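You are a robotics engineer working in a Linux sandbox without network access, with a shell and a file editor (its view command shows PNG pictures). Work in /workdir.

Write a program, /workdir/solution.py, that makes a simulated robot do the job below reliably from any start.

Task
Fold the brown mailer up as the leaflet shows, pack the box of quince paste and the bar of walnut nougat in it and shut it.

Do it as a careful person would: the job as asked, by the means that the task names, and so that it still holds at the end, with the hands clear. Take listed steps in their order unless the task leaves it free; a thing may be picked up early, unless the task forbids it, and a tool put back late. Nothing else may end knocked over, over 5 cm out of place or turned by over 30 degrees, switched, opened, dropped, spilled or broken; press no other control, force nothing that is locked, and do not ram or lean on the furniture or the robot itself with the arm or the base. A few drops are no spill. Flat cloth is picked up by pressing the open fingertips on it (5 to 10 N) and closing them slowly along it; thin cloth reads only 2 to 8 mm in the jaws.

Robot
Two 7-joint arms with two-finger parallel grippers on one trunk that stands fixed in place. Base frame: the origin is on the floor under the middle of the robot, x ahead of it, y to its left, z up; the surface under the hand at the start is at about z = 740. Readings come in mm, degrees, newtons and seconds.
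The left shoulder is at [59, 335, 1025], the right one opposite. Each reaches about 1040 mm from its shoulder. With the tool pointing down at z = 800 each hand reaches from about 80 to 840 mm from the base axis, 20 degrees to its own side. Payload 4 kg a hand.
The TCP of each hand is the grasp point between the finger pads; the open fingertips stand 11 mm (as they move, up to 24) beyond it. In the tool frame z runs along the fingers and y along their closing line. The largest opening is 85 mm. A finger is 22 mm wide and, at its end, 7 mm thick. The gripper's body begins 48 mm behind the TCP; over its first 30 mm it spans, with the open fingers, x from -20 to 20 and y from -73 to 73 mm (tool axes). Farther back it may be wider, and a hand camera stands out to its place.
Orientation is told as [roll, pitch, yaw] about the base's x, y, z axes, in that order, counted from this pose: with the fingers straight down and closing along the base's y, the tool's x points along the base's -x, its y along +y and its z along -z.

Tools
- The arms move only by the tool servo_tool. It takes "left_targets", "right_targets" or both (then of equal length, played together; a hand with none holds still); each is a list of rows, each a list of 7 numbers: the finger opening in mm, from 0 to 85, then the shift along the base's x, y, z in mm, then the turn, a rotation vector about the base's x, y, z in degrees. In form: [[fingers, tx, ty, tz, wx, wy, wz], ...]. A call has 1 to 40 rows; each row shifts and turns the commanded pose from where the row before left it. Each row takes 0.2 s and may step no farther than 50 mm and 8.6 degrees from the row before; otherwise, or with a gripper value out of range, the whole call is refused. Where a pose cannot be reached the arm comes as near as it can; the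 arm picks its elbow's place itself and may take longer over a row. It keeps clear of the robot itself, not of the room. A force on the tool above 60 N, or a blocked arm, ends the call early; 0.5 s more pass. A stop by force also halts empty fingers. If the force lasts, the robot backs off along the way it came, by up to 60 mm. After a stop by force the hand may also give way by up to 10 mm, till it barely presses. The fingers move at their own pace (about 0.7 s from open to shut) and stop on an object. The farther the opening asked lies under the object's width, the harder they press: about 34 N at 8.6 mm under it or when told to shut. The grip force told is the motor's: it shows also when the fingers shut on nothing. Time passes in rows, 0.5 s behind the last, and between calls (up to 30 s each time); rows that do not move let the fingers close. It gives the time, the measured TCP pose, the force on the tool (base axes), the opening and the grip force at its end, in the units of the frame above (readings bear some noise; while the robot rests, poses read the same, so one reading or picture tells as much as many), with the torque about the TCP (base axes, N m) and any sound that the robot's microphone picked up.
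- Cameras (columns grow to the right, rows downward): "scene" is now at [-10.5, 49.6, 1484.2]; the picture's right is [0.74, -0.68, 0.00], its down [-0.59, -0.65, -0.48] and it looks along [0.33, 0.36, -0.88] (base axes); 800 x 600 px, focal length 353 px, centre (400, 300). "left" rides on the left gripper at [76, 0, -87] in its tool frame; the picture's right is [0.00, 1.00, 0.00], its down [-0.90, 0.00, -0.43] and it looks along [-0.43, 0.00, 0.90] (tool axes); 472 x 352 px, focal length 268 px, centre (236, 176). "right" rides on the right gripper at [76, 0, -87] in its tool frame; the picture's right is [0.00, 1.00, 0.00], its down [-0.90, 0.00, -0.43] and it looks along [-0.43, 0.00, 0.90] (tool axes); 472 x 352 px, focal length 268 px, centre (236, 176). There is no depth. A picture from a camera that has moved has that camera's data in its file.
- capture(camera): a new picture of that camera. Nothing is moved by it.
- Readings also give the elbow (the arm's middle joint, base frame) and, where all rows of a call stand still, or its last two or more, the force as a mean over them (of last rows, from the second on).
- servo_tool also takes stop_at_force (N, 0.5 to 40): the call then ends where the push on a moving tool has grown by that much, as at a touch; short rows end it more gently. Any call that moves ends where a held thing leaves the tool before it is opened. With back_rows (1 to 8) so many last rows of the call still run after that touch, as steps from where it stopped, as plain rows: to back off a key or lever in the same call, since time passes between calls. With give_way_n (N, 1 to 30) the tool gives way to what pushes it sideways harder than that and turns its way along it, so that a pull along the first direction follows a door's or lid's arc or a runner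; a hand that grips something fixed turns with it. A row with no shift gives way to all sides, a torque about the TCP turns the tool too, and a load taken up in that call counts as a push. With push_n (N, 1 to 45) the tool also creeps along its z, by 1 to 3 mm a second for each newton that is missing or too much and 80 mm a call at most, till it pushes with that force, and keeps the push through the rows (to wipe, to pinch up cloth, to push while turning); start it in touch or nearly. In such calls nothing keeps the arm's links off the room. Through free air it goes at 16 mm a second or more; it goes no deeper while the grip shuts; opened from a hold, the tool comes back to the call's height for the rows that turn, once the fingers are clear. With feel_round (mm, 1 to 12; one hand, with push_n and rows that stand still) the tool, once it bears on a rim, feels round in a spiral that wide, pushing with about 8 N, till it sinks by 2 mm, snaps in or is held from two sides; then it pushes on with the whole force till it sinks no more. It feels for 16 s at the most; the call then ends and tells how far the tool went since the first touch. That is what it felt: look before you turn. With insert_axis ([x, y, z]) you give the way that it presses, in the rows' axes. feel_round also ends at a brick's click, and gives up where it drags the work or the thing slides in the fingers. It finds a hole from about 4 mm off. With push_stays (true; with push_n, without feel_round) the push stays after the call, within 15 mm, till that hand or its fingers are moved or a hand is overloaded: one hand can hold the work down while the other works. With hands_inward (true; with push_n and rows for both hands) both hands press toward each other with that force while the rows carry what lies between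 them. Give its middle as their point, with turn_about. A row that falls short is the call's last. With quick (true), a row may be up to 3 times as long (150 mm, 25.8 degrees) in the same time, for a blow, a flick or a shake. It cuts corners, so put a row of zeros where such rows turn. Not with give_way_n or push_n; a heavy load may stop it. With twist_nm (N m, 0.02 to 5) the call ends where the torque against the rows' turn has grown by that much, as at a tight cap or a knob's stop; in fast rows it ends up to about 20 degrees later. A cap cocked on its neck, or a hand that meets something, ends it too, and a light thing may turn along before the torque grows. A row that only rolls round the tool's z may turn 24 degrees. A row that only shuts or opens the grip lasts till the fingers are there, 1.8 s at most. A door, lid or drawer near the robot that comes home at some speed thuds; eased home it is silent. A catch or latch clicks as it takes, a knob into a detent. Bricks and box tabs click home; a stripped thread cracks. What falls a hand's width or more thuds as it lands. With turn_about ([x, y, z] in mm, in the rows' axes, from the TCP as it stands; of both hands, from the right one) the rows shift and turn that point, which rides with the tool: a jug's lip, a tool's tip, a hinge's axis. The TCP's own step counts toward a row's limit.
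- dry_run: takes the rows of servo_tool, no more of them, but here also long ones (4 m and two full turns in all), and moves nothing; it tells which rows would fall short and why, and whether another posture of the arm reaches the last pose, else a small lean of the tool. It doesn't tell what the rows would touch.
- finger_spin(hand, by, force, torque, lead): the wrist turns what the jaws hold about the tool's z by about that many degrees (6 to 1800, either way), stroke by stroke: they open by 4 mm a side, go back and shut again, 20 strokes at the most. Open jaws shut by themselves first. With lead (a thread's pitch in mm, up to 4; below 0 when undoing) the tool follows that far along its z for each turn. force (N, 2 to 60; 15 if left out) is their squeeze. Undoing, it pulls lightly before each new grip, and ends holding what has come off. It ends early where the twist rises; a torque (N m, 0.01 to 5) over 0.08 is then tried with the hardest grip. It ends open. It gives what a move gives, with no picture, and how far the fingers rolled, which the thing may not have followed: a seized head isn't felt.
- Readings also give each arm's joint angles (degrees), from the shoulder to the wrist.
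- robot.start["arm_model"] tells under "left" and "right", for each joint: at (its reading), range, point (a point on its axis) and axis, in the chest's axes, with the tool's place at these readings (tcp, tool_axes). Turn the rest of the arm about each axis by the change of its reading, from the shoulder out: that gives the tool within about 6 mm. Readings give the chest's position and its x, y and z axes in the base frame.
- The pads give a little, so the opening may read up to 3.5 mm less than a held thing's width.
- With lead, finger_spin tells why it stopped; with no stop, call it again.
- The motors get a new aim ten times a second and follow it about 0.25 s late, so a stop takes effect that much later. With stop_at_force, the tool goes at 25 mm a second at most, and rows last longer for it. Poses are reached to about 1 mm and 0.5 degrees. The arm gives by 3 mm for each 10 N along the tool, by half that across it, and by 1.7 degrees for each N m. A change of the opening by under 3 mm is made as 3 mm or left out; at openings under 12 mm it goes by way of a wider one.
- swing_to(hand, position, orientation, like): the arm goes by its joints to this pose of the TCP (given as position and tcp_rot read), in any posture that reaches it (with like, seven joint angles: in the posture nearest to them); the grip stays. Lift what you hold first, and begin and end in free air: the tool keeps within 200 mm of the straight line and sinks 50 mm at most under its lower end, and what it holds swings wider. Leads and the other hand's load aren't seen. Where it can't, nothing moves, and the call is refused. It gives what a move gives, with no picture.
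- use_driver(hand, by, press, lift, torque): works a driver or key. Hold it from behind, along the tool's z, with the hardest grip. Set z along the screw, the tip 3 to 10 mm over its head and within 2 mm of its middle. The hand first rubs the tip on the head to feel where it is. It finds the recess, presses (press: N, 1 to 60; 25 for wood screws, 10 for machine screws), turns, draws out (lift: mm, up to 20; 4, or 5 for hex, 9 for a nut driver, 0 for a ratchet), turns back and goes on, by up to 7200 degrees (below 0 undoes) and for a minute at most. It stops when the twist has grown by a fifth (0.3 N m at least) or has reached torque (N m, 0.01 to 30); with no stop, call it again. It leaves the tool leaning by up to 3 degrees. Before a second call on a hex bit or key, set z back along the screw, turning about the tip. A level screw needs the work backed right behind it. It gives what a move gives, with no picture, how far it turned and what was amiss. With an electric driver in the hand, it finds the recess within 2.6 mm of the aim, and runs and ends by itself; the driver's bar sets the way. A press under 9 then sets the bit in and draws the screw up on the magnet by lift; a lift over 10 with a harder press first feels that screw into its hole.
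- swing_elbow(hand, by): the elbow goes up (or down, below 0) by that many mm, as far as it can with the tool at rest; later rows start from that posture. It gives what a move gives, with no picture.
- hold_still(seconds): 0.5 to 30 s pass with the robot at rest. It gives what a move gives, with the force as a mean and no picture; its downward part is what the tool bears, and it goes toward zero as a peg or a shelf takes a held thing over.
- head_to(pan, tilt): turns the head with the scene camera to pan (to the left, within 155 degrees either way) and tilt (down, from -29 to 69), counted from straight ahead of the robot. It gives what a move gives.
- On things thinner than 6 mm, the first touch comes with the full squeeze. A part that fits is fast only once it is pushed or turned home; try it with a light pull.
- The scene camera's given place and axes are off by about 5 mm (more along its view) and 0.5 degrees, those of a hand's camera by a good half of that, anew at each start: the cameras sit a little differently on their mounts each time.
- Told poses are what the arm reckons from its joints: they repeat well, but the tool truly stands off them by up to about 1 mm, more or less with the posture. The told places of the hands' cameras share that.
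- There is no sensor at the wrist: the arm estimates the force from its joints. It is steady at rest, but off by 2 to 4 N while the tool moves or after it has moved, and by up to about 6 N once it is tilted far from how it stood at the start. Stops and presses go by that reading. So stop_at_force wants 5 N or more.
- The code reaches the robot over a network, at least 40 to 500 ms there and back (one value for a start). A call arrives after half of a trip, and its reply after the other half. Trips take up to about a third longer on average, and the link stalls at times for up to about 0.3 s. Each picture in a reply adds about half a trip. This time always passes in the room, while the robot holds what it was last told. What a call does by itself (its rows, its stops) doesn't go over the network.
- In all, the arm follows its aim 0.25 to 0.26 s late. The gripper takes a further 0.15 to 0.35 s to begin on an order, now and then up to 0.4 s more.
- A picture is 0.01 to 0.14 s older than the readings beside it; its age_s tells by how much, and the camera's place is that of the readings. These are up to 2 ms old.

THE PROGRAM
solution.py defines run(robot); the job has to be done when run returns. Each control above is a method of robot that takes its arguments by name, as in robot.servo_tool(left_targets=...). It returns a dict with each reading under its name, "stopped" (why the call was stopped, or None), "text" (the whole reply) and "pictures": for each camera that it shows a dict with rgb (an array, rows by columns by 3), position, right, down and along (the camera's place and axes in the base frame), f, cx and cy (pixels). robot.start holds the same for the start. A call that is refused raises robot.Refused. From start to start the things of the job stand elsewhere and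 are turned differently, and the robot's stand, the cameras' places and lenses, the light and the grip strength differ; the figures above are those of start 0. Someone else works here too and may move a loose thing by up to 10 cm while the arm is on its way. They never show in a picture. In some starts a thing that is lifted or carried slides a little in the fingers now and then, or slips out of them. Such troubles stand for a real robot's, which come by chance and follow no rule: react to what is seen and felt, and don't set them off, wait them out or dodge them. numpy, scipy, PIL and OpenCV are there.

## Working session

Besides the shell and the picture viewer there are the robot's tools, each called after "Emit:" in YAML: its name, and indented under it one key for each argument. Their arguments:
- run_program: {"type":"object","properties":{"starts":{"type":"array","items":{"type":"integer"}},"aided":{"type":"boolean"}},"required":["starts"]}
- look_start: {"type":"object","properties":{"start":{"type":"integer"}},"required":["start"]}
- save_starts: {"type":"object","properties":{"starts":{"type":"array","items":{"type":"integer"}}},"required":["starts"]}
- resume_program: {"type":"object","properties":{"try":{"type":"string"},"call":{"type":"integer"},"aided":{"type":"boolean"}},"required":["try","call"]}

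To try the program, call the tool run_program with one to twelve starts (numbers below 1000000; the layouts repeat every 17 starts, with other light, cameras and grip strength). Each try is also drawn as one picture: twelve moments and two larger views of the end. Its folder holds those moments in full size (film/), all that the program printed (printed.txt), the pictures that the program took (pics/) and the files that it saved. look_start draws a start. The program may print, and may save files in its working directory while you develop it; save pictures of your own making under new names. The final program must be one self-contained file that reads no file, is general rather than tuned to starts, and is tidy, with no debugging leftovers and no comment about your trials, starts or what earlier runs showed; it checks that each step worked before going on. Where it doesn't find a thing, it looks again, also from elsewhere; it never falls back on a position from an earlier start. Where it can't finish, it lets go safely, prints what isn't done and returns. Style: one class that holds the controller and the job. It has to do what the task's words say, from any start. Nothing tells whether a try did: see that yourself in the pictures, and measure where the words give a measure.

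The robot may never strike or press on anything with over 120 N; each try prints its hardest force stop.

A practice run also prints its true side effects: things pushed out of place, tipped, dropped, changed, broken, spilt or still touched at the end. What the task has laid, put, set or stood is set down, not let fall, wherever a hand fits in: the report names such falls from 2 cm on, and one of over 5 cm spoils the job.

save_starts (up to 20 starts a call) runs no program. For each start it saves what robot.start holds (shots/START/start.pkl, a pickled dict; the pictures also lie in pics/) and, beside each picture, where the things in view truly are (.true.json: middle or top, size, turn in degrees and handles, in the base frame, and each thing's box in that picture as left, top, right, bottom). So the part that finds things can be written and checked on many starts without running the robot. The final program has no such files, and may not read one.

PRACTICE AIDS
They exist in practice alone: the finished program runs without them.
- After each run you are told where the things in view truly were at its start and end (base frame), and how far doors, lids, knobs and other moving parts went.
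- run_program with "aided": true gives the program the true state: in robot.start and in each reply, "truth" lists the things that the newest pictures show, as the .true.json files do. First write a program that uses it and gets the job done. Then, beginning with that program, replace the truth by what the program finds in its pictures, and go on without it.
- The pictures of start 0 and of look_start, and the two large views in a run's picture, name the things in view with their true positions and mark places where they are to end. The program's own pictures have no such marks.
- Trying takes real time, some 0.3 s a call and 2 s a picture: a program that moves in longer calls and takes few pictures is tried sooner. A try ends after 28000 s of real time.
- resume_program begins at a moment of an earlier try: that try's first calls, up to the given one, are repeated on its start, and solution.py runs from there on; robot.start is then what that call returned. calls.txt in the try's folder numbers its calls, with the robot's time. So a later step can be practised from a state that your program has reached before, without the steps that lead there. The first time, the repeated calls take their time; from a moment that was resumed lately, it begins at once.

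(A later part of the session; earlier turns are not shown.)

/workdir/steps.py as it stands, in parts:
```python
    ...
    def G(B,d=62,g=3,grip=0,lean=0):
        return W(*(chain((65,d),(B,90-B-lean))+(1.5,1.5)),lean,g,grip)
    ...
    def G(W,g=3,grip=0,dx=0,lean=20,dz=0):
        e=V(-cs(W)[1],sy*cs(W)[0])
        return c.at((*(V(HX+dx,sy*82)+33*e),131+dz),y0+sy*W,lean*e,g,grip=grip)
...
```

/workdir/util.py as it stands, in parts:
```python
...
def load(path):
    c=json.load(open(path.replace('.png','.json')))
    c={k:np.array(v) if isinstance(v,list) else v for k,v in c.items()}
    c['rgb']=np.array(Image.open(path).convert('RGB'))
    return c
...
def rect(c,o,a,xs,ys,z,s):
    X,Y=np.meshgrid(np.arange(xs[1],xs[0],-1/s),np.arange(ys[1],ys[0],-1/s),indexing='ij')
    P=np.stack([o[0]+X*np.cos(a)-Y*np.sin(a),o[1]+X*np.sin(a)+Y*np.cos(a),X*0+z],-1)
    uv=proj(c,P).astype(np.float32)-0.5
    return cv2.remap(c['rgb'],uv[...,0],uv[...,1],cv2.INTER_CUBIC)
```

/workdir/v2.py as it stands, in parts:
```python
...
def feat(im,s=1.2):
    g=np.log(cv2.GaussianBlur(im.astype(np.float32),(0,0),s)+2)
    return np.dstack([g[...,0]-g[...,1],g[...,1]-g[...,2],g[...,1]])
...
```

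```bash
cd /workdir && cat steps.py
```

```text
YAW={L:-360,R:0}; SY={L:1,R:-1}
def pin(c,h,q,f=34):
    """press the blank down; the mailer frame follows the finger"""
    c.mv(h,[up(q,100),up(q,12)]); c.mv(h,up(q,1.5),mm=6); p0=c.measured(h)[:2]
    c.mv(h,[c.q[h]]*5,push_n=f,push_stays=True); d=c.measured(h)[:2]-p0
    c.o[:2]+=d; c.show(f'pin moved {np.round(d,1)}',h[0])
def shift(c,dx,dy=0): c.o=c.o+rz(c.a)@V(dx,dy,0)
def front(c):
    c.swing(L,c.at((42,-30,150),-90,(15,0)),45); pin(c,L,c.at((42,-30,3),-90,(15,0)),36)
    P=edge(c,R,(-56.5,-30),180,0,-1)
    c.mv(R,P(80,150)); z0,r=seat(c,R,P,64.5,180); shift(c,64.5-r)
    c.mv(R,[P(*((64.5-p)*cs(a)+(0,z0))) for a,p in ((10,11),(20,11),(30,10),(45,7))],mm=2.5); c.show('lift','r')
    c.mv(R,[P(60,28),P(72,18),P(72,4)],mm=8)
    c.mv(R,[P(*((64.5-p)*cs(a)+(0,-13))) for a,p in ((16,6),(30,6),(45,5),(60,3),(75,2))],mm=5)
    O=lambda a,r,lean:P(*(r*cs(a)+1.5*cs(a-90)+(0,1.5)),lean)
    c.mv(R,[O(*a) for a in ((90,50,0),(105,50,5),(120,48,12),(135,46,18),(147,45,22))],mm=5); c.show('over','r')
    for a in(157,167): c.mv(R,O(a,45,22),mm=3); c.show(f'over{a}','r')
    c.mv(R,[P(-25,42,18),P(-5,50,10),P(35,60),P(45,120)],mm=12); c.unpin(L); c.show('done','r')
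def back(c):
    q=c.at((-22,-10,5),0,(-12,0))
    c.go(left=c.at((200,0,150),-180),right=up(q,130))
    pin(c,R,q,36)
    P=edge(c,L,(56.5,-10),0,-180,-1)
    z0,r=seat(c,L,P,233.5,0,9); shift(c,r-233.5)
    c.mv(L,[P(*(p*cs(a)+(0,z0))) for a,p in ((4,225),(8,225),(14,225),(22,224),(28,222))],mm=4); c.show('lift','l')
    c.mv(L,[P(228,50),P(240,30),P(240,3)],mm=15)
    def E(a,p,lean=0,m=17): return P(*(p*cs(a)-m*cs(90-lean)),lean)
    c.mv(L,[E(*a) for a in ((5,228),(12,228),(20,228),(30,229),(40,229),(55,228))],mm=10); c.show('up','l')
    c.mv(L,[E(*a) for a in ((40,232),(25,236),(15,245))]+[P(235,130)],mm=25)
    def W(x,z,lean=0,g=70,grip=None): return c.at((56.5+x,110,z),-90,(lean,0),g,(0,g/2),grip)
    c.mv(L,[W(180,130,12),W(175,30,12),W(168,5,12)],mm=30); c.show('wing','l')
    def H(B,l,lean,m=32,**k): return W(*(chain((65,94),(B,l))-m*cs(90-lean)+(0,1.5)),lean,**k)
    c.mv(L,[H(8,14,12,34),H(18,24,12),H(34,31,8),H(52,36,0)],mm=10); c.show('push','l')
    def G(B,d=62,g=3,grip=0,lean=0):
        return W(*(chain((65,d),(B,90-B-lean))+(1.5,1.5)),lean,g,grip)
    c.mv(L,G(52,62,10,10),jaw=8); c.mv(L,[G(52)]*4); c.show('grip','l')
    c.mv(L,[G(62,65),G(75,68),G(90,69)],mm=5); c.show('top','l')
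    F0=c.last['left_force'][2]
    for d in range(62,40,-5):
        c.mv(L,G(90,d),mm=4); c.show(f'd{d}','l')
        if c.last['left_force'][2]>5: break
    d=c.measured(L)[2]-TABLE-66.5+.5
    c.mv(L,[G(a,d) for a in (90,105,120,130,140)],mm=6); c.show(f'140 d={d:.1f}','l')
    for a in(150,160): c.mv(L,G(a,d),mm=5); c.show(f'a{a}','l')
    c.mv(L,[G(a,d) for a in (140,125,110,95)]+[G(80,d,lean=8)],mm=10,deg=4); c.show('return','l')
    q=G(80,d,20,20,8); c.mv(L,q); c.show('open','l')
    q=q.copy(); q[:3]+=rz(c.a)@V(0,70,10); c.mv(L,[q,up(q,80)]); c.show('done','r')
def ear(c,h,sx,F,top=160,hh=30,r=38,lean=45):
    sy=SY[h]; H=V(sx*56.5,sy*90,1.5); e=V(0,sy,0)
    ty=V(0,sy*cs(lean)[0],-cs(lean)[1])
    def E(a,clear=0,r=r,dF=0):
        cf,sf=cs(F+dF); u=V(sx*cf,0,sf); n=V(-sx*sf,0,cf)
        ca,sa=cs(a); m=sa*e-ca*n
        return c.at(H+hh*u+r*(ca*e+sa*n)+m*(1.5+clear+11*abs(m[0])+7*abs(m@ty)),YAW[h],(0,sy*lean))
    q=E(-20,24,r+30); c.mv(h,[up(q,90),q,E(-20,20)])
    c.mv(h,[E(a) for a in (-20,0,20,45,70,90,110,130,145,top)],mm=7); c.show('over',h[0])
    c.mv(h,[E(130,4),E(100,4),E(70,8),E(70,30),up(E(70,45),70)],mm=15); c.show('off',h[0])
def ears(c):
    c.mv(L,c.at((60,230,200),-90)); c.swing(L,c.at((60,200,160),-360,(0,45)),60)
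    ear(c,L,1,72); ear(c,L,-1,78)
    c.unpin(R); c.cap(); c.mailer()
    c.mv(R,c.at((0,-200,160),0,(0,-45)))
    c.swing(L,c.at((-5,50,160),-90),45); pin(c,L,c.at((-5,50,3),-90))
    ear(c,R,1,70); ear(c,R,-1,76)
def wall_pose(c,h,X=0):
    sy=SY[h]
    def S(y,z,lean=0,g=0,t=6.5,grip=None): return c.at((X,sy*(93.2+y),z),YAW[h],(0,sy*lean),g,(0,-sy*(g/2+t)),grip)
    return S
def lift_side(c,h):
    P=wall_pose(c,h)
    c.mv(h,P(145,120))
    z0,r=seat(c,h,P,134.5,90*SY[h],10)
    c.mv(h,[P(*(V(r-62,z0)+(62-p)*cs(a))) for a,p in ((10,10),(20,10),(30,9),(42,7),(52,6))],mm=2.5); c.show('lift',h[0])
    c.mv(h,[P(128,32),P(142,20),P(142,z0+4)],mm=10)
    return r
def hold_ears(c):
    def Q(a,dz=0):
        x,z=47.5*cs(a)+48*cs(a+90)+(56.5,1.5)
        return c.at((0,97,z+dz),-90,gap=2*x-7)
    c.unpin(L); c.mv(L,[Q(62,70),Q(62,8)])
    for a in(62,70,78,85,90):
        c.mv(L,Q(a,-.5),jaw=4,mm=3)
    c.mv(L,[c.q[L]]*5,push_n=22,push_stays=True)
    c.show('held','l')
def side(c,h,r=133):
    S=wall_pose(c,h)
    def E(O,I,push=0,lean=0,m=14,T=8):
        e=chain((65.1,6.9,62-push),(O,T,I))+(r-134,1.5)
        return S(*(e-m*cs(90-lean)),lean)
    def K(O,I,r=41,t=6.5,g=0,lean=0,grip=None,T=10):
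        return S(*(chain((65.1,6.9,r),(O,T,I))+(0,1.5)+1.5*cs(O+T+I-90)),lean,g,t,grip)
    c.mv(h,[E(0,16,3,T=0),E(3,25,3),E(12,33,2,5),E(28,38,1,10)],mm=5); c.show('edge',h[0])
    c.mv(h,[K(48,38,lean=10),K(64,42,lean=10,g=12),K(77,50,lean=10,g=40)],mm=7,jaw=5); c.show('rise',h[0])
    c.mv(h,[K(84,70,lean=10,g=48),K(85,86,lean=8,g=48)],mm=6,jaw=5); c.show('flat',h[0])
    def N(O,I,T=10,r=35,margin=0):
        y,z=chain((65.1,6.9,r),(O,T,I))+(0,1.5)+1.5*cs(O+T+I-90)
        return S(y,z,0,2+65*cs(O)[0]+margin-y,0)
    c.mv(h,N(86,105,10,35,3),mm=3,jaw=3); c.show('crease',h[0])
    c.mv(h,[K(85,86,lean=8,g=48),K(77,55,lean=10,g=60,t=22),up(K(77,55,lean=10,g=60,t=22),70)],mm=12,jaw=6); c.show('off',h[0])
def hold_wall(c,h,X=0,to=None,f=30,t=0):
    G=lambda g,grip=None:c.at((X,SY[h]*89.8,30),YAW[h],(-t,0),gap=g,grip=grip)
    c.mv(h,[up(G(30),80),G(30)],mm=25); c.mv(h,[G(10,0)]*2)
    if to: c.o[:2]=to[:2]; c.a=to[2]; c.mv(h,G(10,0),mm=15,deg=4)
    c.mv(h,[G(10,0)]*5,push_n=f,push_stays=True); p=c.measured(h)[:2]; c.o[:2]+=p-G(10)[:2]; c.show('hold',h[0])
def let_go(c,h):
    c.sync(h); c.mv(h,up(c.q[h],10)); q=c.q[h].copy(); q[6]=q[9]=26; c.mv(h,[q]*2); c.sync(h); c.mv(h,up(c.q[h],120)); c.sync(h)
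def close_side(c,h,free=None,t=37,X=28):
    sy=SY[h]
    def A(O,lean=25,g=56,back=0):
        y,z=52*cs(O)+1.5*cs(O-90)+(0,1.5)+back*cs(O-lean)
        return c.at((X,sy*(93.2+y),z),YAW[h],(0,sy*(lean+90-O)),g,(0,sy*g/2))
    def N(g,z,t=t,y=1.5,grip=None): return c.at((X,sy*(93.2+y),z+11*cs(t)[1]),YAW[h],(-t,0),g,(0,sy*g/2),grip)
    c.mv(h,[up(A(50,back=70),50),A(46,back=70),A(46)],mm=20); c.show('in',h[0])
    c.mv(h,[A(O) for O in (55,65,75,83,91)],mm=6); c.show('upright',h[0])
    c.mv(h,[A(91,12,46),N(35,53,0)],mm=5,jaw=4,deg=4); c.show('flat',h[0])
    c.mv(h,[N(31,46,10),N(30,34),N(30,27)],mm=5,jaw=4,deg=5); c.show('down',h[0])
    c.mv(h,[N(21,20),N(15,14)],mm=2,jaw=3); c.show('g15',h[0])
    if free: c.unpin(free)
    def step(dz,grip,mm=2):
        F=c.last[h+'_force']; q=c.q[h].copy(); q[:3]+=(F[0]/2,F[1]/2,dz); q[9]=grip
        r=c.mv(h,q,mm=mm); c.show(f'dz{dz} g{grip}',h[0]); return 'click' in c.heard
    c.heard=''
    c.mv(h,N(10,12,grip=8.3),mm=.5); c.show('g8',h[0])
    for k in range(9):
        if step(-5,8.3) or c.last[h+'_force'][2]>38: break
    for g in (13,5,13,5,13):
        if step(-1,g,.4) and g==13: break
    z=c.measured(h)[2]-TABLE-11*cs(t)[1]
    c.mv(h,[N(16,z,y=4.5),N(30,25,y=12)],mm=5); c.mv(h,up(c.q[h],100)); c.show('open',h[0])
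HX,HZ=57.6,66.4
def wing(c,h,top=132):
    sy=SY[h]; y0={L:-270,R:-90}[h]
    def G(W,g=3,grip=0,dx=0,lean=20,dz=0):
        e=V(-cs(W)[1],sy*cs(W)[0])
        return c.at((*(V(HX+dx,sy*82)+33*e),131+dz),y0+sy*W,lean*e,g,grip=grip)
    c.mv(h,[G(0,70,70,18,dz=110),G(0,70,70,18)],mm=25); c.show('around',h[0])
    c.mv(h,[G(0,8,8),G(0),G(0)],mm=4,jaw=10); c.show('grip',h[0])
    for W in(30,60,90,top): c.mv(h,[G(W-15),G(W,lean=20 if W<100 else 16)],mm=8,deg=6); c.show(f'W{W}',h[0])
    c.mv(h,[G(110),G(90),G(72)],mm=12); c.show('back',h[0])
    c.mv(h,[G(72,40,40,8),G(72,40,40,8),G(72,40,40,8,dz=120)],mm=25); c.show('off',h[0])
def dirx(a): return V(-cs(a)[1],cs(a)[0])
def lidpt(lam,u,T=0,r=0,out=0):
    return V(HX,HZ)+u*dirx(lam)+r*dirx(lam+T)+out*dirx(lam+T-90)
def tuck(c,h,Y=15,side=35,top=95):
    sy=SY[h]; yaw={L:-270,R:-90}[h]
    def G(lam,T,g=3,grip=0,tilt=None,r=24,dx=0,dz=0,dy=0):
        x,z=lidpt(lam,109.7,T,r,1.5)
        return c.tilted((x+dx,sy*(Y+dy),z+dz),yaw,lam+T if tilt is None else tilt,sy*side,g,(0,-sy*g/2),grip)
    c.mv(h,[G(0,0,70,70,dx=50,dy=100,dz=60),G(0,0,70,70,dx=50,dy=40,dz=50),G(0,0,70,70,dx=50)],mm=25); c.show('around',h[0]+'j')
    c.mv(h,[G(0,0,8,8),G(0,0),G(0,0)],mm=5,jaw=10); c.show('grip',h[0])
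    for T in range(20,top+1,20): c.mv(h,[G(-t/7,t) for t in (T-10,T)],mm=12,deg=6); c.show(f'T{T}',h[0]+'j'*(T>60))
    c.mv(h,[G(-t/7,t) for t in range(top-20,45,-10)],mm=12,deg=6); c.show('back',h[0])
    c.mv(h,[G(-7,50,30,30,r=24,dx=8,dz=10)]*2+[G(-7,50,30,30,r=90,dx=8,dz=10,dy=50)],mm=12); c.show('off',h[0])
def squeeze(c,W0=66,u=82,w=30,to=52):
    def S(h,W,lam,out=0,dz=0):
        x,z=lidpt(lam,u,90,w*cs(W)[1])
        return c.tilted((x,SY[h]*(83.5+w*cs(W)[0]+out),z+dz),{L:-270,R:-90}[h],lam-20,SY[h]*45,0,(11,0))
    def both(ws,**k): c.go(**{h:[S(h,*w) for w in ws] for h in(L,R)},**k)
    both([(W0,-10,60,60),(W0,-10,14)]); c.show('beside')
    both([(W0,-10),(85,-10),(102,-10)],mm=4); c.show('squeezed')
    for lam in(10,30,40,to):
        both([(102,l) for l in(lam-15,lam-10,lam-5,lam) if lam<40 or l==lam],mm=6); c.show(f'lam{lam}')
    both([(88,to)],mm=4); c.show('eased')
    both([(88,to,25),(88,to,90,70)],mm=15); c.cap(); c.show('off')
def shut(c,h=L,Y=0,yaw=-90,side=0,l0=50):
    sg=1 if yaw==-90 else -1
    def A(lam,u,tilt,g,up=0):
        x,z=lidpt(lam,u,out=1.5+up)
        return c.tilted((x,Y,z),yaw,tilt,side,g,(0,sg*g/2))
    def Vs(lam,T,a=30,b=36):
        d=lidpt(lam,109.7,T,b,1.5)-lidpt(lam,109.7-a,out=1.5)
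        return A(lam,109.7-a,np.degrees(np.arctan2(-d[1],-d[0])),min(85,np.hypot(*d)))
    q=Vs(l0,45); c.mv(h,[up(q,90),up(q,15)],mm=25); c.show('over',h[0])
    for lam,T in((l0,45),(l0,60),(l0,75),(l0,95),(l0,114),(58,114),(64,110),(70,105)):
        c.mv(h,Vs(lam,T),mm=4,jaw=4,deg=4,stop_at_force=20); c.show(f'V{lam},{T}',h[0])
    c.mv(h,A(72,82,15,70),mm=4,jaw=8,deg=4,stop_at_force=20); c.show('opened',h[0])
    for lam in(80,88,92,96):
        c.mv(h,A(lam,82,0,70),mm=4,stop_at_force=20); c.show(f'lam{lam}',h[0])
    c.mv(h,up(c.q[h],120),mm=10); c.show('off',h[0])
def pinch(c,W0=66,u=66,w=34,lam=-10,side=70):
    def S(h,W,back=10,out=0,dz=0,grip=None):
        d=w*cs(W)[1]-1.5*cs(W)[0]; g=d+1.5+back
        x,z=lidpt(lam,u,90,d)
        return c.tilted((x,SY[h]*(83.5+w*cs(W)[0]+out),z+dz),{L:-270,R:-90}[h],lam,SY[h]*side,g,(0,SY[h]*g/2),grip)
    def both(ws,**k): c.go(**{h:[S(h,*w) for w in ws] for h in(L,R)},**k)
    both([(W0,12,70,50),(W0,12,20)]); c.show('beside')
    both([(W0,12),(85,12),(102,10),(120,6)],mm=4,jaw=4); c.show('120')
    both([(140,2),(155,0)],mm=4,jaw=4); c.show('155')
    both([(172,0,0,0,0)]*3,mm=4,jaw=4); c.show('closed')
    both([(150,4),(120,10),(95,12),(80,12)],mm=8,jaw=6); c.show('eased')
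    both([(80,12,70,50)],mm=15); c.cap(); c.show('off')
def stop(c,x=-58.5,dz=0): return c.at((x,0,42+dz),0,(-32,0),70,(-11,0))
def shut(c,h=L,Y=20,yaw=-90,side=15):
    sg=1 if yaw==-90 else -1
    def A(lam,u,tilt,g,up=0):
        x,z=lidpt(lam,u,out=1.5+up)
        return c.tilted((x,Y,z),yaw,tilt,side,g,(0,sg*g/2))
    def Vs(lam,T,a=30,b=36):
        d=lidpt(lam,109.7,T,b,1.5)-lidpt(lam,109.7-a,out=1.5)
        return A(lam,109.7-a,np.degrees(np.arctan2(-d[1],-d[0])),min(85,np.hypot(*d)))
    q=A(-18,96,-8,85); c.mv(h,[up(q,90),q],mm=25); c.show('behind',h[0])
    for lam,u,t in((0,93,-8),(15,90,-10),(25,88,-14),(35,85,-20)):
        c.mv(h,A(lam,u,t,85),mm=6); c.show(f'lam{lam}',h[0])
    c.go(right=stop(c,-64,-10),left=A(46,82,-25,85),mm=6); c.show('lam46',h[0])
    c.mv(R,stop(c,-130)); c.mv(R,c.at((-100,-200,200),0))
    c.cap(); print('calls',c.n-1)
    c.mv(h,A(48,80,-25,62),jaw=8); c.show('over',h[0])
    for lam,T in((48,45),(48,60),(48,75),(48,95),(50,112),(58,112),(64,110),(70,105)):
        c.mv(h,Vs(lam,T),mm=4,jaw=4,deg=4,stop_at_force=20); c.show(f'V{lam},{T}',h[0])
    c.mv(h,A(72,82,15,70),mm=4,jaw=8,deg=4,stop_at_force=20); c.show('opened',h[0])
    for lam in(80,88,92,96):
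        c.mv(h,A(lam,82,0,70),mm=4,stop_at_force=20); c.show(f'lam{lam}',h[0])
    c.mv(h,up(c.q[h],120),mm=10); c.show('off',h[0])
SIDE={L:-270,R:-90}
def rim(c,h,X=-5,f=20):
    """a nearly level hand presses the top of a side wall"""
    P=lambda z,out=0:c.at((X,SY[h]*(91.5+out),z),SIDE[h],(0,SY[h]*76),0,(-11,0))
    c.mv(h,[P(130,70),P(80,10),P(76)],mm=25)
    c.mv(h,P(56),mm=3,stop_at_force=f); c.show('rim',h[0]+'j')
def sweep(c,h,u=66,w=36,lam=-5,side=70):
    def S(W,back=10,out=0,dz=0,grip=None):
        d=w*cs(W)[1]-1.5*cs(W)[0]-7*max(0,cs(W)[0])**.3; g=max(d+1.5+back,20*(W<120))
        x,z=lidpt(lam,u,90,d)
        return c.tilted((x,SY[h]*(83.5+w*cs(W)[0]+out),z+dz),SIDE[h],lam,SY[h]*side,g,(0,SY[h]*g/2),grip)
    c.mv(h,[S(-40,12,70,80),S(-40,12,70),S(-40,12,8)]); c.show('behind',h[0])
    for W in(30,60,90): c.mv(h,[S(W-30,14),S(W-15,14),S(W,14)],mm=6,jaw=6); c.show(f'W{W}',h[0])
    c.mv(h,[S(105,14),S(120,8)],mm=4,jaw=4); c.show('120',h[0])
    c.mv(h,[S(140,3),S(155,0)],mm=4,jaw=4); c.show('155',h[0])
    c.mv(h,[S(172,0,0,0,0)]*3,mm=4,jaw=4); c.show('closed',h[0])
    c.mv(h,[S(150,4),S(120,12),S(95,14),S(80,14),S(80,14,70,50)],mm=10,jaw=6); c.show('off',h[0])
def shut(c,h,side=15,b=34):
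    sy=SY[h]
    def A(lam,T,tilt,g,out=0,dz=0):
        x,z=lidpt(lam,109.7,T,b,1.5+out)
        return c.tilted((x,0,z+dz),SIDE[h],tilt,sy*side,g,(0,sy*(g/2+7*(lam+T-tilt<90))))
    c.mv(h,[A(-8,45,0,60,10,60),A(-8,45,0,60,10)],mm=25); c.show('over',h[0])
    for w in((-5,54,0,60),(15,63,0,60),(28,73,0,60),(38,85,5,60),(46,100,10,55),(50,115,15,50),(58,115,18,48),(64,112,20,48),(70,108,22,48)):
        c.mv(h,A(*w),mm=5,jaw=4,deg=4,stop_at_force=15); c.show(f'V{w[:2]}',h[0])
    def D(x,z,tilt,g): return c.tilted((x,0,z),SIDE[h],tilt,sy*side,g,(0,-sy*g/2))
    for w in((-8,93,22,60),(-12,84,18,60),(-12,74,12,60),(-12,64,10,60)):
        c.mv(h,D(*w),mm=3,jaw=4,stop_at_force=15); c.show(f'D{w[:2]}',h[0])
    c.mv(h,up(c.q[h],100),mm=8); c.show('off',h[0])
```

```bash
cd /workdir && cat mk last util.py v2.py mont.py film.py; ls ex; for f in f1 h1 h2 i3 k2; do echo "--- $f"; cat ex/$f.py; done
```

```text
#!/bin/bash
cat lib.py steps.py ex/$1.py > solution.py
#!/bin/bash
cat $(ls -d runs/* | tail -1)/printed.txt
import json,numpy as np,cv2,glob,os
from PIL import Image
def load(path):
    c=json.load(open(path.replace('.png','.json')))
    c={k:np.array(v) if isinstance(v,list) else v for k,v in c.items()}
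    c['rgb']=np.array(Image.open(path).convert('RGB'))
    return c
def proj(c,P):
    d=np.asarray(P,float)-c['position']; z=d@c['along']
    return np.stack([c['cx']+c['f']*(d@c['right'])/z,c['cy']+c['f']*(d@c['down'])/z],-1)
def rect(c,o,a,xs,ys,z,s):
    X,Y=np.meshgrid(np.arange(xs[1],xs[0],-1/s),np.arange(ys[1],ys[0],-1/s),indexing='ij')
    P=np.stack([o[0]+X*np.cos(a)-Y*np.sin(a),o[1]+X*np.sin(a)+Y*np.cos(a),X*0+z],-1)
    uv=proj(c,P).astype(np.float32)-0.5
    return cv2.remap(c['rgb'],uv[...,0],uv[...,1],cv2.INTER_CUBIC)
from util import *
def truth(s):
    T={}
    for c in ['scene','left','right']:
        for t in json.load(open(f'shots/{s}/pics/000_{c}.true.json'))['things']: T[t['name']]=t
    return T
def mpose(T):
    m=T['brown mailer']; c=np.array(m['centre'][:2]); a=np.radians(m['yaw']+90)
    for n in ('brown mailer tuck flap','brown mailer lid'):
        if n in T:
            d=np.array(T[n]['centre'][:2])-c; a=np.arctan2(d[1],d[0]); break
    return c,a
def feat(im,s=1.2):
    g=np.log(cv2.GaussianBlur(im.astype(np.float32),(0,0),s)+2)
    return np.dstack([g[...,0]-g[...,1],g[...,1]-g[...,2],g[...,1]])
if __name__=='__main__':
  acc=[]
  for s in range(17):
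    T=truth(s); o,a=mpose(T)
    for cam in('scene','left'):
        c=load(f'shots/{s}/pics/000_{cam}.png'); F=feat(c['rgb'])
        def samp(P):
            uv=proj(c,P).astype(int); ok=(uv>=0).all(1)&(uv[:,0]<F.shape[1])&(uv[:,1]<F.shape[0])
            return np.median(F[uv[ok,1],uv[ok,0]],0) if ok.any() else np.full(3,np.nan)
        def box(o,a,xs,ys,z):
            X,Y=[v.ravel() for v in np.meshgrid(np.linspace(*xs,12),np.linspace(*ys,12))]
            return np.stack([o[0]+X*np.cos(a)-Y*np.sin(a),o[1]+X*np.sin(a)+Y*np.cos(a),X*0+z],-1)
        card=samp(box(o,a,(-50,200),(-70,70),743)); tab=samp(np.vstack([box(o,a,(80,110),(-220,-160),740),box(o,a,(240,290),(-150,-100),740)]))
        q=T['box of quince paste']; n=T['bar of walnut nougat']; d=np.array(q['centre'][:2])-n['centre'][:2]; ta=np.arctan2(d[1],d[0]); to=(np.array(q['centre'][:2])+n['centre'][:2])/2
        tray=samp(box(to,ta,(-100,100),(42,58),744)); ng=samp(box(n['centre'],np.radians(n['yaw']),(-40,40),(-10,10),762))
        qq=samp(box(q['centre'],np.radians(q['yaw']),(-30,30),(-23,-20),762))
        f=lambda v:' '.join(f'{x:5.2f}' for x in v)
        if cam=='scene' or s%3==0: print(s,cam[0],'tab',f(tab),'card',f(card-tab),'tray',f(tray-tab),'noug',f(ng-tab),'q',f(qq-tab))
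        if cam=='left':
            c['rgb']=np.dstack([F[...,1]-1.3*F[...,0]-(tab[1]-1.3*tab[0]),F[...,2]-tab[2],(F[...,0]>tab[0]-.12)&(F[...,2]>tab[2]-.6)&(F[...,1]>tab[1]-.12)]).astype(np.float32)
            acc.append(rect(c,o,a,(-150,320),(-260,260),742,2.5))
  np.save('pics/acc.npy',np.array(acc))
  print(truth(0)['box of quince paste'],truth(1)['walnut sweets tray'],{str(truth(s)[k]['size']) for s in range(17) for k in('box of quince paste','bar of walnut nougat','brown mailer')})
import sys,glob
from PIL import Image,ImageDraw
run=sys.argv[1]
if run=='l': run=sorted(glob.glob('runs/*/'))[-1]
else: run=sorted(glob.glob(f'runs/{run}*/'))[-1]
pat=sys.argv[2] if len(sys.argv)>2 else 'left'
fs=[f for f in sorted(glob.glob(run+'pics/*.png')) if any(p in f for p in pat.split(',')) and '/000_' not in f]
if len(sys.argv)>3: fs=eval('fs['+sys.argv[3]+']')
w,h=472,352
cols=min(4,len(fs)); rows=(len(fs)+cols-1)//cols
W=Image.new('RGB',(w*cols,h*rows))
for i,f in enumerate(fs):
    im=Image.open(f).convert('RGB')
    if im.size!=(w,h): im=im.crop((164,124,164+w,124+h))
    im=im.point(lambda v:int(255*(v/255)**0.7)); ImageDraw.Draw(im).text((4,4),f.split('/')[-1],fill=(0,255,255))
    W.paste(im,((i%cols)*w,(i//cols)*h))
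W.save('pics/a.png'); print(len(fs))
import sys,glob
from PIL import Image,ImageDraw
run=sorted(glob.glob('runs/*/' if sys.argv[1]=='l' else f'runs/{sys.argv[1]}*/'))[-1]
fs=sorted(glob.glob(run+'film/*.png'))
if len(sys.argv)>2: fs=eval('fs['+sys.argv[2]+']')
box=eval(sys.argv[3]) if len(sys.argv)>3 else (270,80,470,240)
w,h=400,320; cols=min(4,len(fs)); W=Image.new('RGB',(w*cols,h*((len(fs)+cols-1)//cols)))
for i,f in enumerate(fs):
    im=Image.open(f).convert('RGB').crop(box).resize((w,h),Image.BICUBIC).point(lambda v:int(255*(v/255)**0.7)); ImageDraw.Draw(im).text((4,4),f.split('/')[-1],fill=(0,255,255))
    W.paste(im,((i%cols)*w,(i//cols)*h))
W.save('pics/a.png')
e1.py
e2.py
e3.py
e4.py
e5.py
e6.py
e7.py
f1.py
f2.py
f3.py
f4.py
g1.py
g2.py
g3.py
g4.py
h1.py
h2.py
h3.py
h4.py
h5.py
h6.py
h7.py
h8.py
h9.py
i1.py
i2.py
i3.py
i4.py
i5.py
j1.py
j2.py
j3.py
k1.py
k2.py
steps_old.py
--- f1
def run(robot):
    c=C(robot); c.mailer()
    def tr():
        print([(n[:12],c.T[n]['centre'],c.T[n]['yaw']) for n in c.seen if 'mailer' not in n])
    c.go(right=pose((420,-150,950),0,gap=0))
    t=V(462,234); a=-5
    def G(t,a,z,g,grip=None,lean=(0,0)):
        p=t+cs(a+90)*69
        return pose((*p,TABLE+z),a-180,lean,gap=g,grip=grip)
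    c.mv(L,G(t,a,130,30)); c.show('over','lj')
    c.mv(L,G(t,a,5.5,30),mm=25); c.mv(L,G(t,a,5.5,4,0)); c.wait(.5); c.show('grip','l')
    c.mv(L,[G(V(600,180),40,5.5,4,0),G(V(780,135),90,5.5,4,0)],mm=15,deg=4); c.show('park','lj')
    c.mv(L,G(V(780,135),90,5.5,30)); c.mv(L,G(V(780,135),90,120,30)); c.cap(L); tr()
    for g,press,mm in((85,15,12),(85,15,4),(85,15,30),(0,15,12),(0,6,12),(85,25,12)):
        c.mailer()
        c.mv(L,c.at((0,0,20),-90,gap=g)); c.touch(L,c.at((0,0,3),-90,gap=g))
        z=c.q[L][2]-TABLE-press/3; c.mv(L,c.at((0,0,z),-90,gap=g)); c.show(f'press {g} {press} {mm}','l')
        c.o=c.o+V(-11,-60,0); c.a+=2
        c.mv(L,c.at((0,0,z),-90,gap=g),mm=mm,deg=3); c.show('  drag','l')
        c.mv(L,c.at((0,0,20),-90,gap=g))
    for k in range(2):
        c.mailer(); g=85
        c.mv(L,c.at((0,0,20),-90,gap=g)); c.touch(L,c.at((0,0,3),-90,gap=g))
        z=c.q[L][2]-TABLE-5; c.mv(L,c.at((0,0,z),-90,gap=g))
        c.o=V(385,240,TABLE); c.a=0
        c.mv(L,c.at((0,0,z),-90,gap=g),mm=12,deg=3); c.show('  final','lj')
        c.mv(L,c.at((0,0,20),-90,gap=g))
    c.mv(L,c.at((0,0,200),-90,gap=0)); c.mv(L,c.at((50,200,250),-90,gap=0)); c.cap(); c.show('end','l'); tr()
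--- h1
def job(robot):
    c=C(robot); c.mailer(); c.a=1
    front(c); c.mailer(); back(c); c.cap(); c.show('end','')
--- h2
def job(robot):
    c=C(robot); c.mailer(); c.a=0; c.q[L][3]=-90
    back(c); print('calls',c.n-1); c.cap(); c.mailer(); ears(c); c.cap(); c.show('end','')
--- i3
def job(robot):
    c=C(robot); c.mailer(); c.mute=('rfe','rbe','L','rO','rI','rT')
    hold_wall(c,R,to=(495,240,0))
    c.mv(L,c.at((-50,230,200),-90)); c.swing(L,c.at((0,240,140),-360),60); c.cap(); c.cap(L)
    r=lift_side(c,L); side(c,L,r); print('calls',c.n-1); c.cap()
    close_side(c,L); c.cap(); c.cap(L); c.show('end','lj')
--- k2
def job(robot):
    c=C(robot); c.mailer(); c.mute=('rfe','rbe','lfe','lbe','rO','rI','rT','lO','lI','lT','F','B','lW','rW'); c.feet=False
    rim(c,R,f=25); c.mv(L,c.at((0,150,280),-270,(0,15),60)); c.cap(); print('calls',c.n-1)
    shut(c,L); c.wait(3); c.cap(); c.cap(L); c.show('end','l'); print('calls',c.n-1,c.heard)
```

View /workdir/start0/pics/000_scene.png

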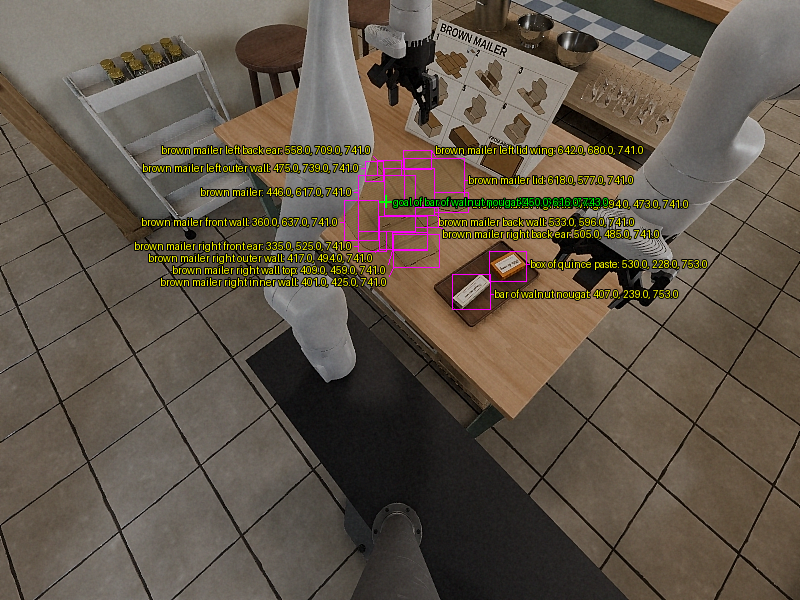

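```bash
cd /workdir && ls shots/0 shots/0/pics runs | head -120; python -c "
import pickle
d=pickle.load(open('shots/3/start.pkl','rb'))
for k,v in d.items():
    print(k, (str(v)[:300] if k not in('pictures','arm_model') else {a:list(b.keys()) for a,b in v.items()}))
"; cat shots/3/pics/000_scene.true.json | head -c 2500
```

```text
runs:
002_start0
003_start0
004_start0
005_start5
006_start0
007_start0
008_start0
009_start5
010_start5
011_start5
012_start5
013_start5
014_start5
015_start5
016_start5
017_start5
018_start0
019_start0
020_start0
021_start0
022_start0
023_start0
024_start0
025_start0
026_start0
027_start0
028_start0
029_start0
030_start0
031_start0
032_start0
033_start0
034_start0
035_start0
036_start0
037_start0
038_start0
039_start0
040_start0
041_start0
042_start0
043_start0
044_start0
045_start0
046_start0
047_start0
048_start0
049_start0
050_start0
051_start0
052_start0
053_start0
054_start0
055_start0
056_start0
057_start0
058_start0
059_start0
060_start0
061_start0
062_start0
063_start0
064_start0
065_start0
066_start0
067_start0
068_start0
069_start0
070_start0
071_start0
072_start0

shots/0:
pics
start.pkl

shots/0/pics:
000_left.json
000_left.png
000_left.true.json
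000_right.json
000_right.png
000_right.true.json
000_scene.json
000_scene.png
000_scene.true.json
stopped None
text clock: 0.0
left_position: [498.3, 546.7, 974.6]
left_tcp_rot: [0.0, 0.0, 0.0]
left_force: [0.0, 0.0, 0.0]
left_wrist_torque: [0.0, 0.0, 0.0]
left_finger_gap: 85.2
left_gripper_force: 0.2
left_joint angles: [-5.3, 29.9, 33.9, 84.3, -17.1, 71.0, -138.8]
left_elbow: [271.1, 356.0, 1388.0]
right_positio
clock 0.0
left_position [498.3, 546.7, 974.6]
left_tcp_rot [0.0, 0.0, 0.0]
left_force [0.0, 0.0, 0.0]
left_wrist_torque [0.0, 0.0, 0.0]
left_finger_gap 85.2
left_gripper_force 0.2
left_joint angles [-5.3, 29.9, 33.9, 84.3, -17.1, 71.0, -138.8]
left_elbow [271.1, 356.0, 1388.0]
right_position [519.6, -449.2, 1067.2]
right_tcp_rot [0.0, 0.1, 0.0]
right_force [0.0, 0.0, 0.0]
right_wrist_torque [0.0, 0.0, 0.0]
right_finger_gap 85.2
right_gripper_force 0.0
right_joint angles [20.3, 30.4, 61.2, 75.3, -26.3, 89.1, -142.4]
right_elbow [267.1, -262.0, 1384.9]
chest position [-0.1, -0.1, 1024.8]
chest axes [[1.0, 0.0004, 0.0], [-0.0004, 1.0, 0.0], [0.0, 0.0, 1.0]]
head pan, tilt [37.4, 39.8]
pictures {'scene': ['position', 'right', 'down', 'along', 'f', 'cx', 'cy', 'age_s', 'rgb'], 'right': ['position', 'right', 'down', 'along', 'f', 'cx', 'cy', 'age_s', 'rgb'], 'left': ['position', 'right', 'down', 'along', 'f', 'cx', 'cy', 'age_s', 'rgb']}
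arm_model {'left': ['at', 'range', 'point', 'axis', 'slides', 'tcp', 'tool_axes'], 'right': ['at', 'range', 'point', 'axis', 'slides', 'tcp', 'tool_axes']}
{"time_s": 0.0, "things": [{"name": "brown mailer", "centre": [519.0, 579.0, 741.0], "size": [186.0, 113.0, 3.0], "yaw": -136.0, "tilt": 0, "foot_top_z": [740.0, 743.0], "box": [342, 322, 383, 370]}, {"name": "box of quince paste", "centre": [590.0, 233.0, 753.0], "size": [75.0, 50.0, 19.0], "yaw": -72.0, "tilt": 0, "foot_top_z": [744.0, 763.0], "box": [460, 371, 492, 397]}, {"name": "brown mailer inside", "top": [522.0, 576.0, 743.0], "size": [142.0, 86.0], "yaw": -136.0}, {"name": "bar of walnut nougat", "centre": [641.0, 120.0, 753.0], "size": [100.0, 32.0, 18.0], "yaw": -61.0, "tilt": 0, "foot_top_z": [744.0, 762.0], "box": [504, 384, 546, 402]}, {"name": "brown mailer back wall", "centre": [580.0, 514.0, 741.0], "moves": "turns", "axis": [-0.72, -0.69, 0.0], "pivot": [558.0, 538.0, 741.0], "now": -0.0, "shut_open": [90.0, 0.0], "box": [379, 321, 406, 366]}, {"name": "brown mailer right outer wall", "centre": [428.0, 492.0, 741.0], "moves": "turns", "axis": [-0.69, 0.72, 0.0], "pivot": [451.0, 514.0, 741.0], "now": -0.0, "shut_open": [90.0, 0.0], "box": [341, 367, 385, 390]}, {"name": "brown mailer front wall", "centre": [458.0, 643.0, 741.0], "moves": "turns", "axis": [0.72, 0.69, 0.0], "pivot": [480.0, 620.0, 741.0], "now": 0.0, "shut_open": [90.0, 0.0], "box": [319, 325, 343, 371]}, {"name": "brown mailer right back ear", "centre": [496.0, 436.0, 741.0], "handles": [[479.0, 425.0, 741.0]], "moves": "turns", "axis": [-0.69, 0.72, 0.0], "pivot": [516.0, 452.0, 741.0], "now": 0.0, "shut_open": [90.0, 0.0], "box": [384, 364, 405, 381]}, {"name": "brown mailer right front ear", "centre": [375.0, 563.0, 741.0], "handles":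 [[364.0, 547.0, 741.0]], "moves": "turns", "axis": [-0.69, 0.72, 0.0], "pivot": [392.0, 582.0, 741.0], "now": -0.0, "shut_open": [90.0, 0.0], "box": [319, 369, 341, 387]}, {"name": "brown mailer right wall top", "centre": [402.0, 467.0, 741.0], "moves": "turns", "axis": [-0.69, 0.72, 0.0], "pivot": [404.0, 470.0, 741.0], "now": 0.0, "shut_open": [90.0, 0.0], "box": [343, 386, 384, 391]}, {"name": "brown mailer right inner wall", "centre": [376.0, 443.0, 741.0], "handles": [[359.0, 426.0, 741.0]], "moves": "turns", "axis": [-0.69, 0.72, 0.0], "pivot": [399.0, 465.0, 741.0], "now": 0.0, "shut_open": [90.0, 0.0], "box": [343, 388, 384, 414]}, {"name": "brown mailer left outer wall", "centre": [610.0, 666.0, 741.0], "moves": "turns", "axis": [0.69, -0.72, 0.0], "pivot": [587.0, 643.0, 741.0], "now": -0.0, "shut_open": [90.0, 0.0], "box": [34
```

```bash
cd /workdir && cat > w1.py <<'E'
from util import *
from v2 import truth,mpose,feat
tiles=[]
for s in (0,3,5,8,11,14):
    c=load(f'shots/{s}/pics/000_scene.png'); im=c['rgb']; F=feat(im,1.2)
    a=rect(c,(0,0),0,(100,1200),(-500,1100),740,.28)
    c['rgb']=F; G=rect(c,(0,0),0,(100,1200),(-500,1100),740,.28)
    wood=(G[...,0]>.2)&(G[...,2]>4.2)&(G[...,0]<.45); t=np.median(G[wood],0)
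    f=(G[...,1]-t[1])-2*(G[...,0]-t[0])
    v=np.clip(128+f*800,0,255).astype(np.uint8); v=np.dstack([v]*3)
    ok=(abs(G[...,0]-t[0])<.1)&(G[...,1]>t[1]-.12)&(G[...,2]>t[2]-.55)
    v[~ok]=(0,0,120)
    tiles.append(np.hstack([(255*(a/255)**.7).astype(np.uint8),v]))
W=np.vstack([np.hstack(tiles[i:i+2]) for i in (0,2,4)])
Image.fromarray(W).save('pics/a.png'); print(W.shape)
E
python w1.py; tail -3 runs/072_start0/calls.txt; ls -l --time-style=full-iso runs | tail -4
```

```text
(924, 1796, 3)
295 642.9 s hold_still
296 643.1 s capture
297 643.4 s capture
drwxr-xr-x 4 agent agent 4096 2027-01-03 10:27:07.600188817 +0000 069_start0
drwxr-xr-x 4 agent agent 4096 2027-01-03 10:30:04.200195271 +0000 070_start0
drwxr-xr-x 4 agent agent 4096 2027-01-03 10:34:43.968205497 +0000 071_start0
drwxr-xr-x 4 agent agent 4096 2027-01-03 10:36:59.656210456 +0000 072_start0
```

View /workdir/pics/a.png

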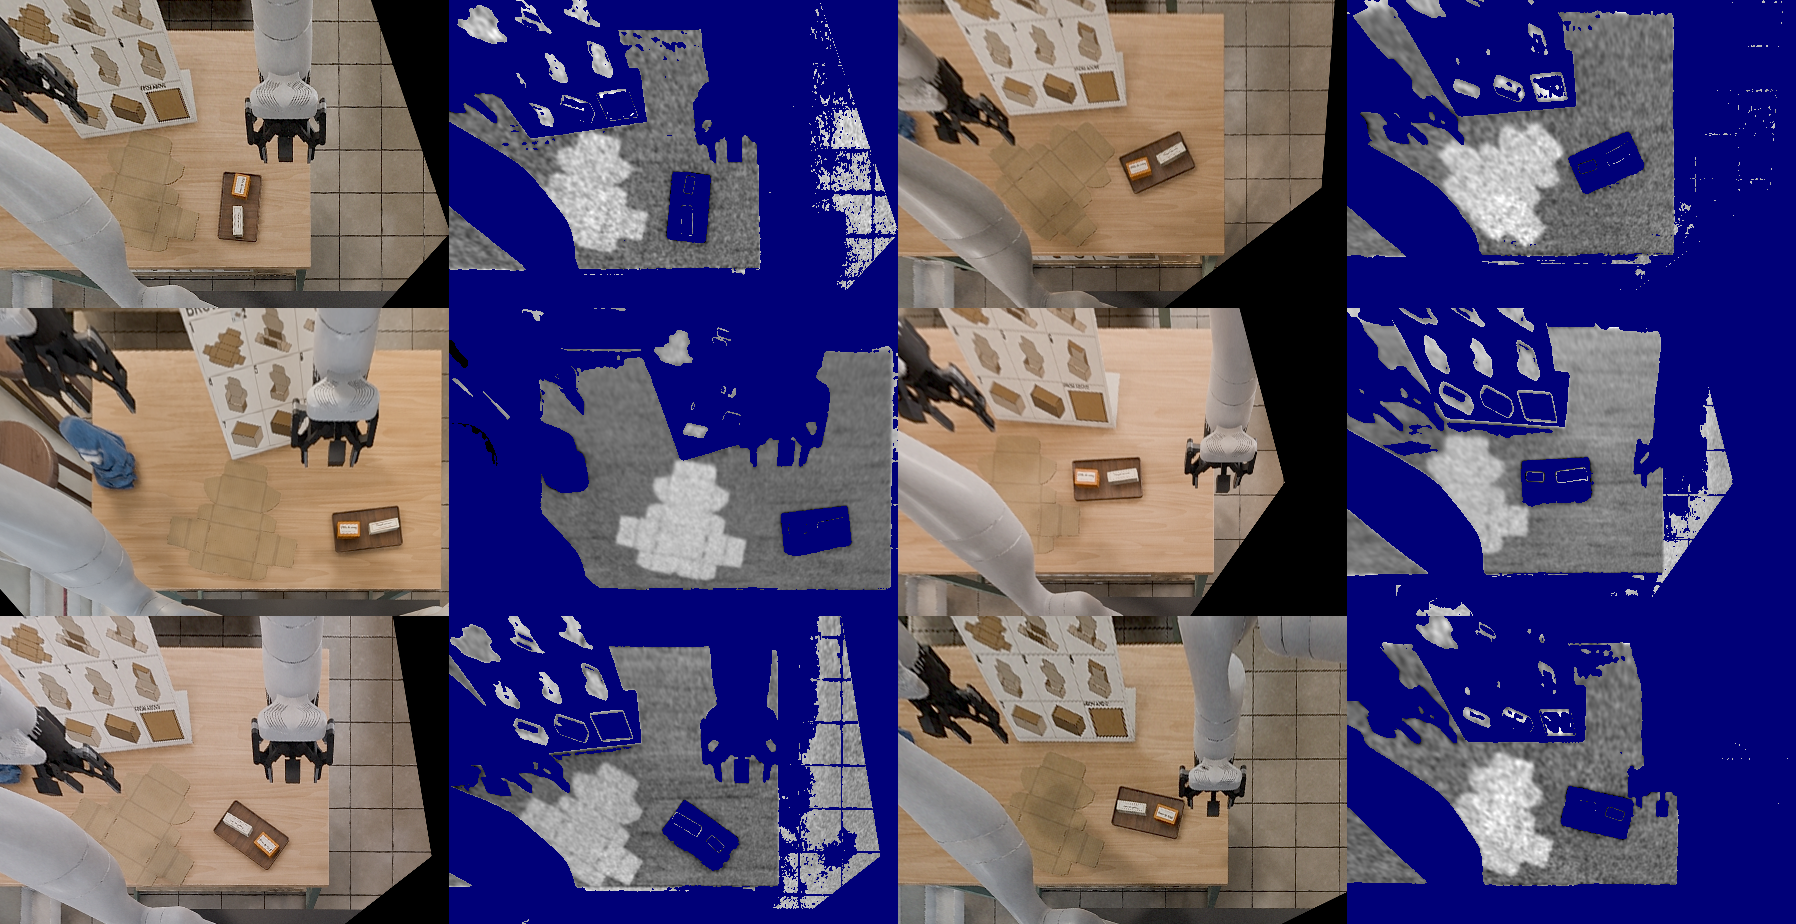

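```bash
cd /workdir && grep -h -o "J\[[^|]*" runs/0[3-7]*/printed.txt | awk 'NR%4==0' | tail -22; python - <<'E'
import pickle
for s in range(17):
    d=pickle.load(open(f'shots/{s}/start.pkl','rb'))
    print(s,[round(x) for x in d['left_position']],[round(x) for x in d['left_joint angles']],[round(x) for x in d['right_position']],[round(x) for x in d['right_joint angles']])
E
cat runs/069_start0/printed.txt | cut -c1-170; cat ex/k1.py ex/j3.py
```

```text
J[-32, 47, -52, 128, 67, 39, -161]sw36[-15, 41, -57, 119, -25, 13, 176]sw36
J[49, 46, -16, 65, 12, 71, 116]sw13
J[45, 47, -22, 64, 17, 72, 114]sw18
J[78, 41, 10, 89, 43, 46, 80]sw-6
J[67, 38, -4, 84, 33, 54, 91]sw4
J[76, 40, 8, 89, 45, 47, 78]sw-4
J[-20, 21, -24, 136, -33, -15, -145]sw9
J[-7, 31, -28, 137, 81, 18, 86]sw15[45, 63, 40, 2, -38, 112, -113]sw-13
J[42, 46, -22, 126, -25, -69, 96]sw17
J[89, 64, 40, 70, -8, 42, 114]sw-35
J[-18, 96, -70, 98, -33, 9, 135]sw79
0 [492, 565, 1024] [-6, 29, 38, 78, -17, 80, -136] [372, 55, 1059] [52, 26, 3, 71, -1, 84, 130]
1 [418, 592, 1071] [-21, 19, 22, 80, -7, 82, -137] [376, 21, 976] [47, 26, -2, 87, 1, 68, 132]
2 [400, 550, 998] [-10, 17, 30, 98, -9, 68, -138] [376, 4, 1013] [46, 22, 0, 85, 0, 73, 134]
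3 [498, 547, 975] [-5, 30, 34, 84, -17, 71, -139] [520, -449, 1067] [20, 30, 61, 75, -26, 89, -142]
4 [431, 456, 1077] [27, 16, 61, 90, -14, 83, -145] [376, 5, 1079] [47, 20, 1, 75, 0, 84, 134]
5 [476, 408, 1082] [25, 19, 50, 83, -14, 85, -154] [375, -29, 1073] [40, 17, -4, 81, 1, 82, 135]
6 [462, 505, 1057] [3, 20, 38, 84, -12, 80, -144] [370, 72, 1014] [52, 28, -1, 74, 0, 77, 127]
7 [447, 574, 1082] [-9, 22, 36, 76, -13, 86, -136] [376, 0, 1071] [46, 20, 0, 77, 0, 83, 134]
8 [476, 554, 1029] [-6, 25, 35, 81, -14, 78, -139] [376, 7, 995] [45, 23, -2, 86, 1, 70, 132]
9 [402, 606, 1030] [-27, 19, 17, 87, -6, 75, -135] [376, 21, 1049] [49, 23, 1, 77, 0, 80, 132]
10 [366, 479, 983] [15, 10, 49, 111, -9, 63, -143] [370, 67, 1071] [52, 27, 1, 67, 0, 86, 128]
11 [405, 529, 987] [-4, 17, 35, 100, -10, 66, -139] [372, 56, 1063] [51, 26, 1, 70, 0, 84, 129]
12 [449, 570, 1083] [-4, 23, 43, 76, -15, 87, -134] [375, 27, 1053] [51, 23, 4, 76, -2, 81, 133]
13 [485, 575, 1048] [-12, 26, 29, 74, -13, 82, -139] [521, -450, 1012] [18, 30, 54, 83, -25, 79, -143]
14 [530, 557, 990] [-3, 35, 41, 75, -23, 78, -136] [377, 7, 978] [45, 24, -2, 88, 1, 67, 132]
15 [484, 576, 1040] [-6, 28, 40, 76, -18, 82, -135] [374, 43, 1010] [50, 26, 0, 80, 0, 74, 130]
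16 [431, 587, 1084] [-13, 20, 34, 77, -11, 86, -135] [519, -449, 980] [16, 31, 49, 87, -24, 73, -144]
-269.99991273349303 -89.9000872665069
[1] beside | l(38.9,116.4,136.6) F(-1.0,2.3,1.4) g43.5/0.0 | r(39.2,-117.3,136.3) F(-0.3,-2.1,-1.2) g44.5/0.1 | m[0, 0, 1] y0 t0 lW=66 L=-11 rW=66 T=51
[2] 120 | l(39.4,66.5,136.5) F(-1.0,3.5,2.4) g37.1/0.6 | r(38.5,-67.0,136.4) F(1.6,-1.8,-1.7) g37.7/0.0 | m[-3, 0, 2] y0 t1 lW=124 L=-12 rW=121 T=51
[3] 155 | l(52.9,53.0,134.6) F(0.5,4.0,1.8) g17.7/0.4 | r(52.8,-53.5,133.8) F(0.1,-3.7,-0.4) g17.7/0.6 | m[-2, -5, 2] y0 t0 lW=150 L=-12 rW=158 T=51
[4] closed | l(63.2,52.1,132.1) F(0.0,7.2,0.2) g6.8/9.2 | r(62.3,-52.5,131.9) F(-0.9,-4.8,-1.2) g8.2/25.2 | m[-1, -5, 2] y0 t0 lW=172 L=-11 rW=172 T=51
[5] eased | l(36.2,89.1,136.7) F(-0.9,0.7,0.6) g47.3/0.0 | r(35.4,-89.8,136.7) F(0.3,-1.5,-1.7) g47.9/0.3 | m[7, -9, 1] y1 t0 lW=93 L=-13 rW=96 T=51
[7] off | l(35.6,159.8,186.7) F(0.3,1.7,0.7) g47.3/0.1 | r(35.7,-160.6,186.3) F(-0.3,-1.3,-1.8) g47.9/0.1 | m[7, -9, 1] y1 t0 lW=93 L=-13 rW=94 T=51
[9] end | l(35.5,159.7,186.6) F(0.3,1.7,0.8) g47.3/0.1 | r(35.5,-160.2,186.1) F(-0.4,-1.2,-1.9) g47.9/0.1 | m[7, -9, 1] y1 t0 lW=93 L=-13 rW=94 T=51 J[-54, 73, -47, 56, -
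calls 9
def job(robot):
    c=C(robot); c.mailer(); c.mute=('rfe','rbe','lfe','lbe','rO','rI','rT','lO','lI','lT','F','B'); c.feet=False
    c.q[R][6]=10; c.q[R][9]=0; let_go(c,R); c.mv(R,c.at((0,-200,200),-90)); c.mv(L,c.at((0,200,230),-270)); c.cap(); c.mailer()
    rim(c,R); sweep(c,L); rim(c,L); c.mv(R,up(c.q[R],30)); sweep(c,R); c.cap(); c.show('end','lrj'); print('calls',c.n-1)
def job(robot):
    c=C(robot); c.mailer(); c.mute=('rfe','rbe','lfe','lbe','rO','rI','rT','lO','lI','lT','F','B','lW','rW'); c.feet=False
    c.go(left=c.at((0,150,280),-270),right=c.at((-60,-200,220),-90)); c.mv(L,c.at((40,100,280),-90))
    c.mv(R,c.at((-120,-150,220),0)); c.mv(R,[stop(c,-90,60),stop(c,-70),stop(c)],mm=20); c.cap(); print('calls',c.n-1)
    shut(c); c.wait(3); c.cap(); c.cap(L); c.show('end','l'); print('calls',c.n-1)
```

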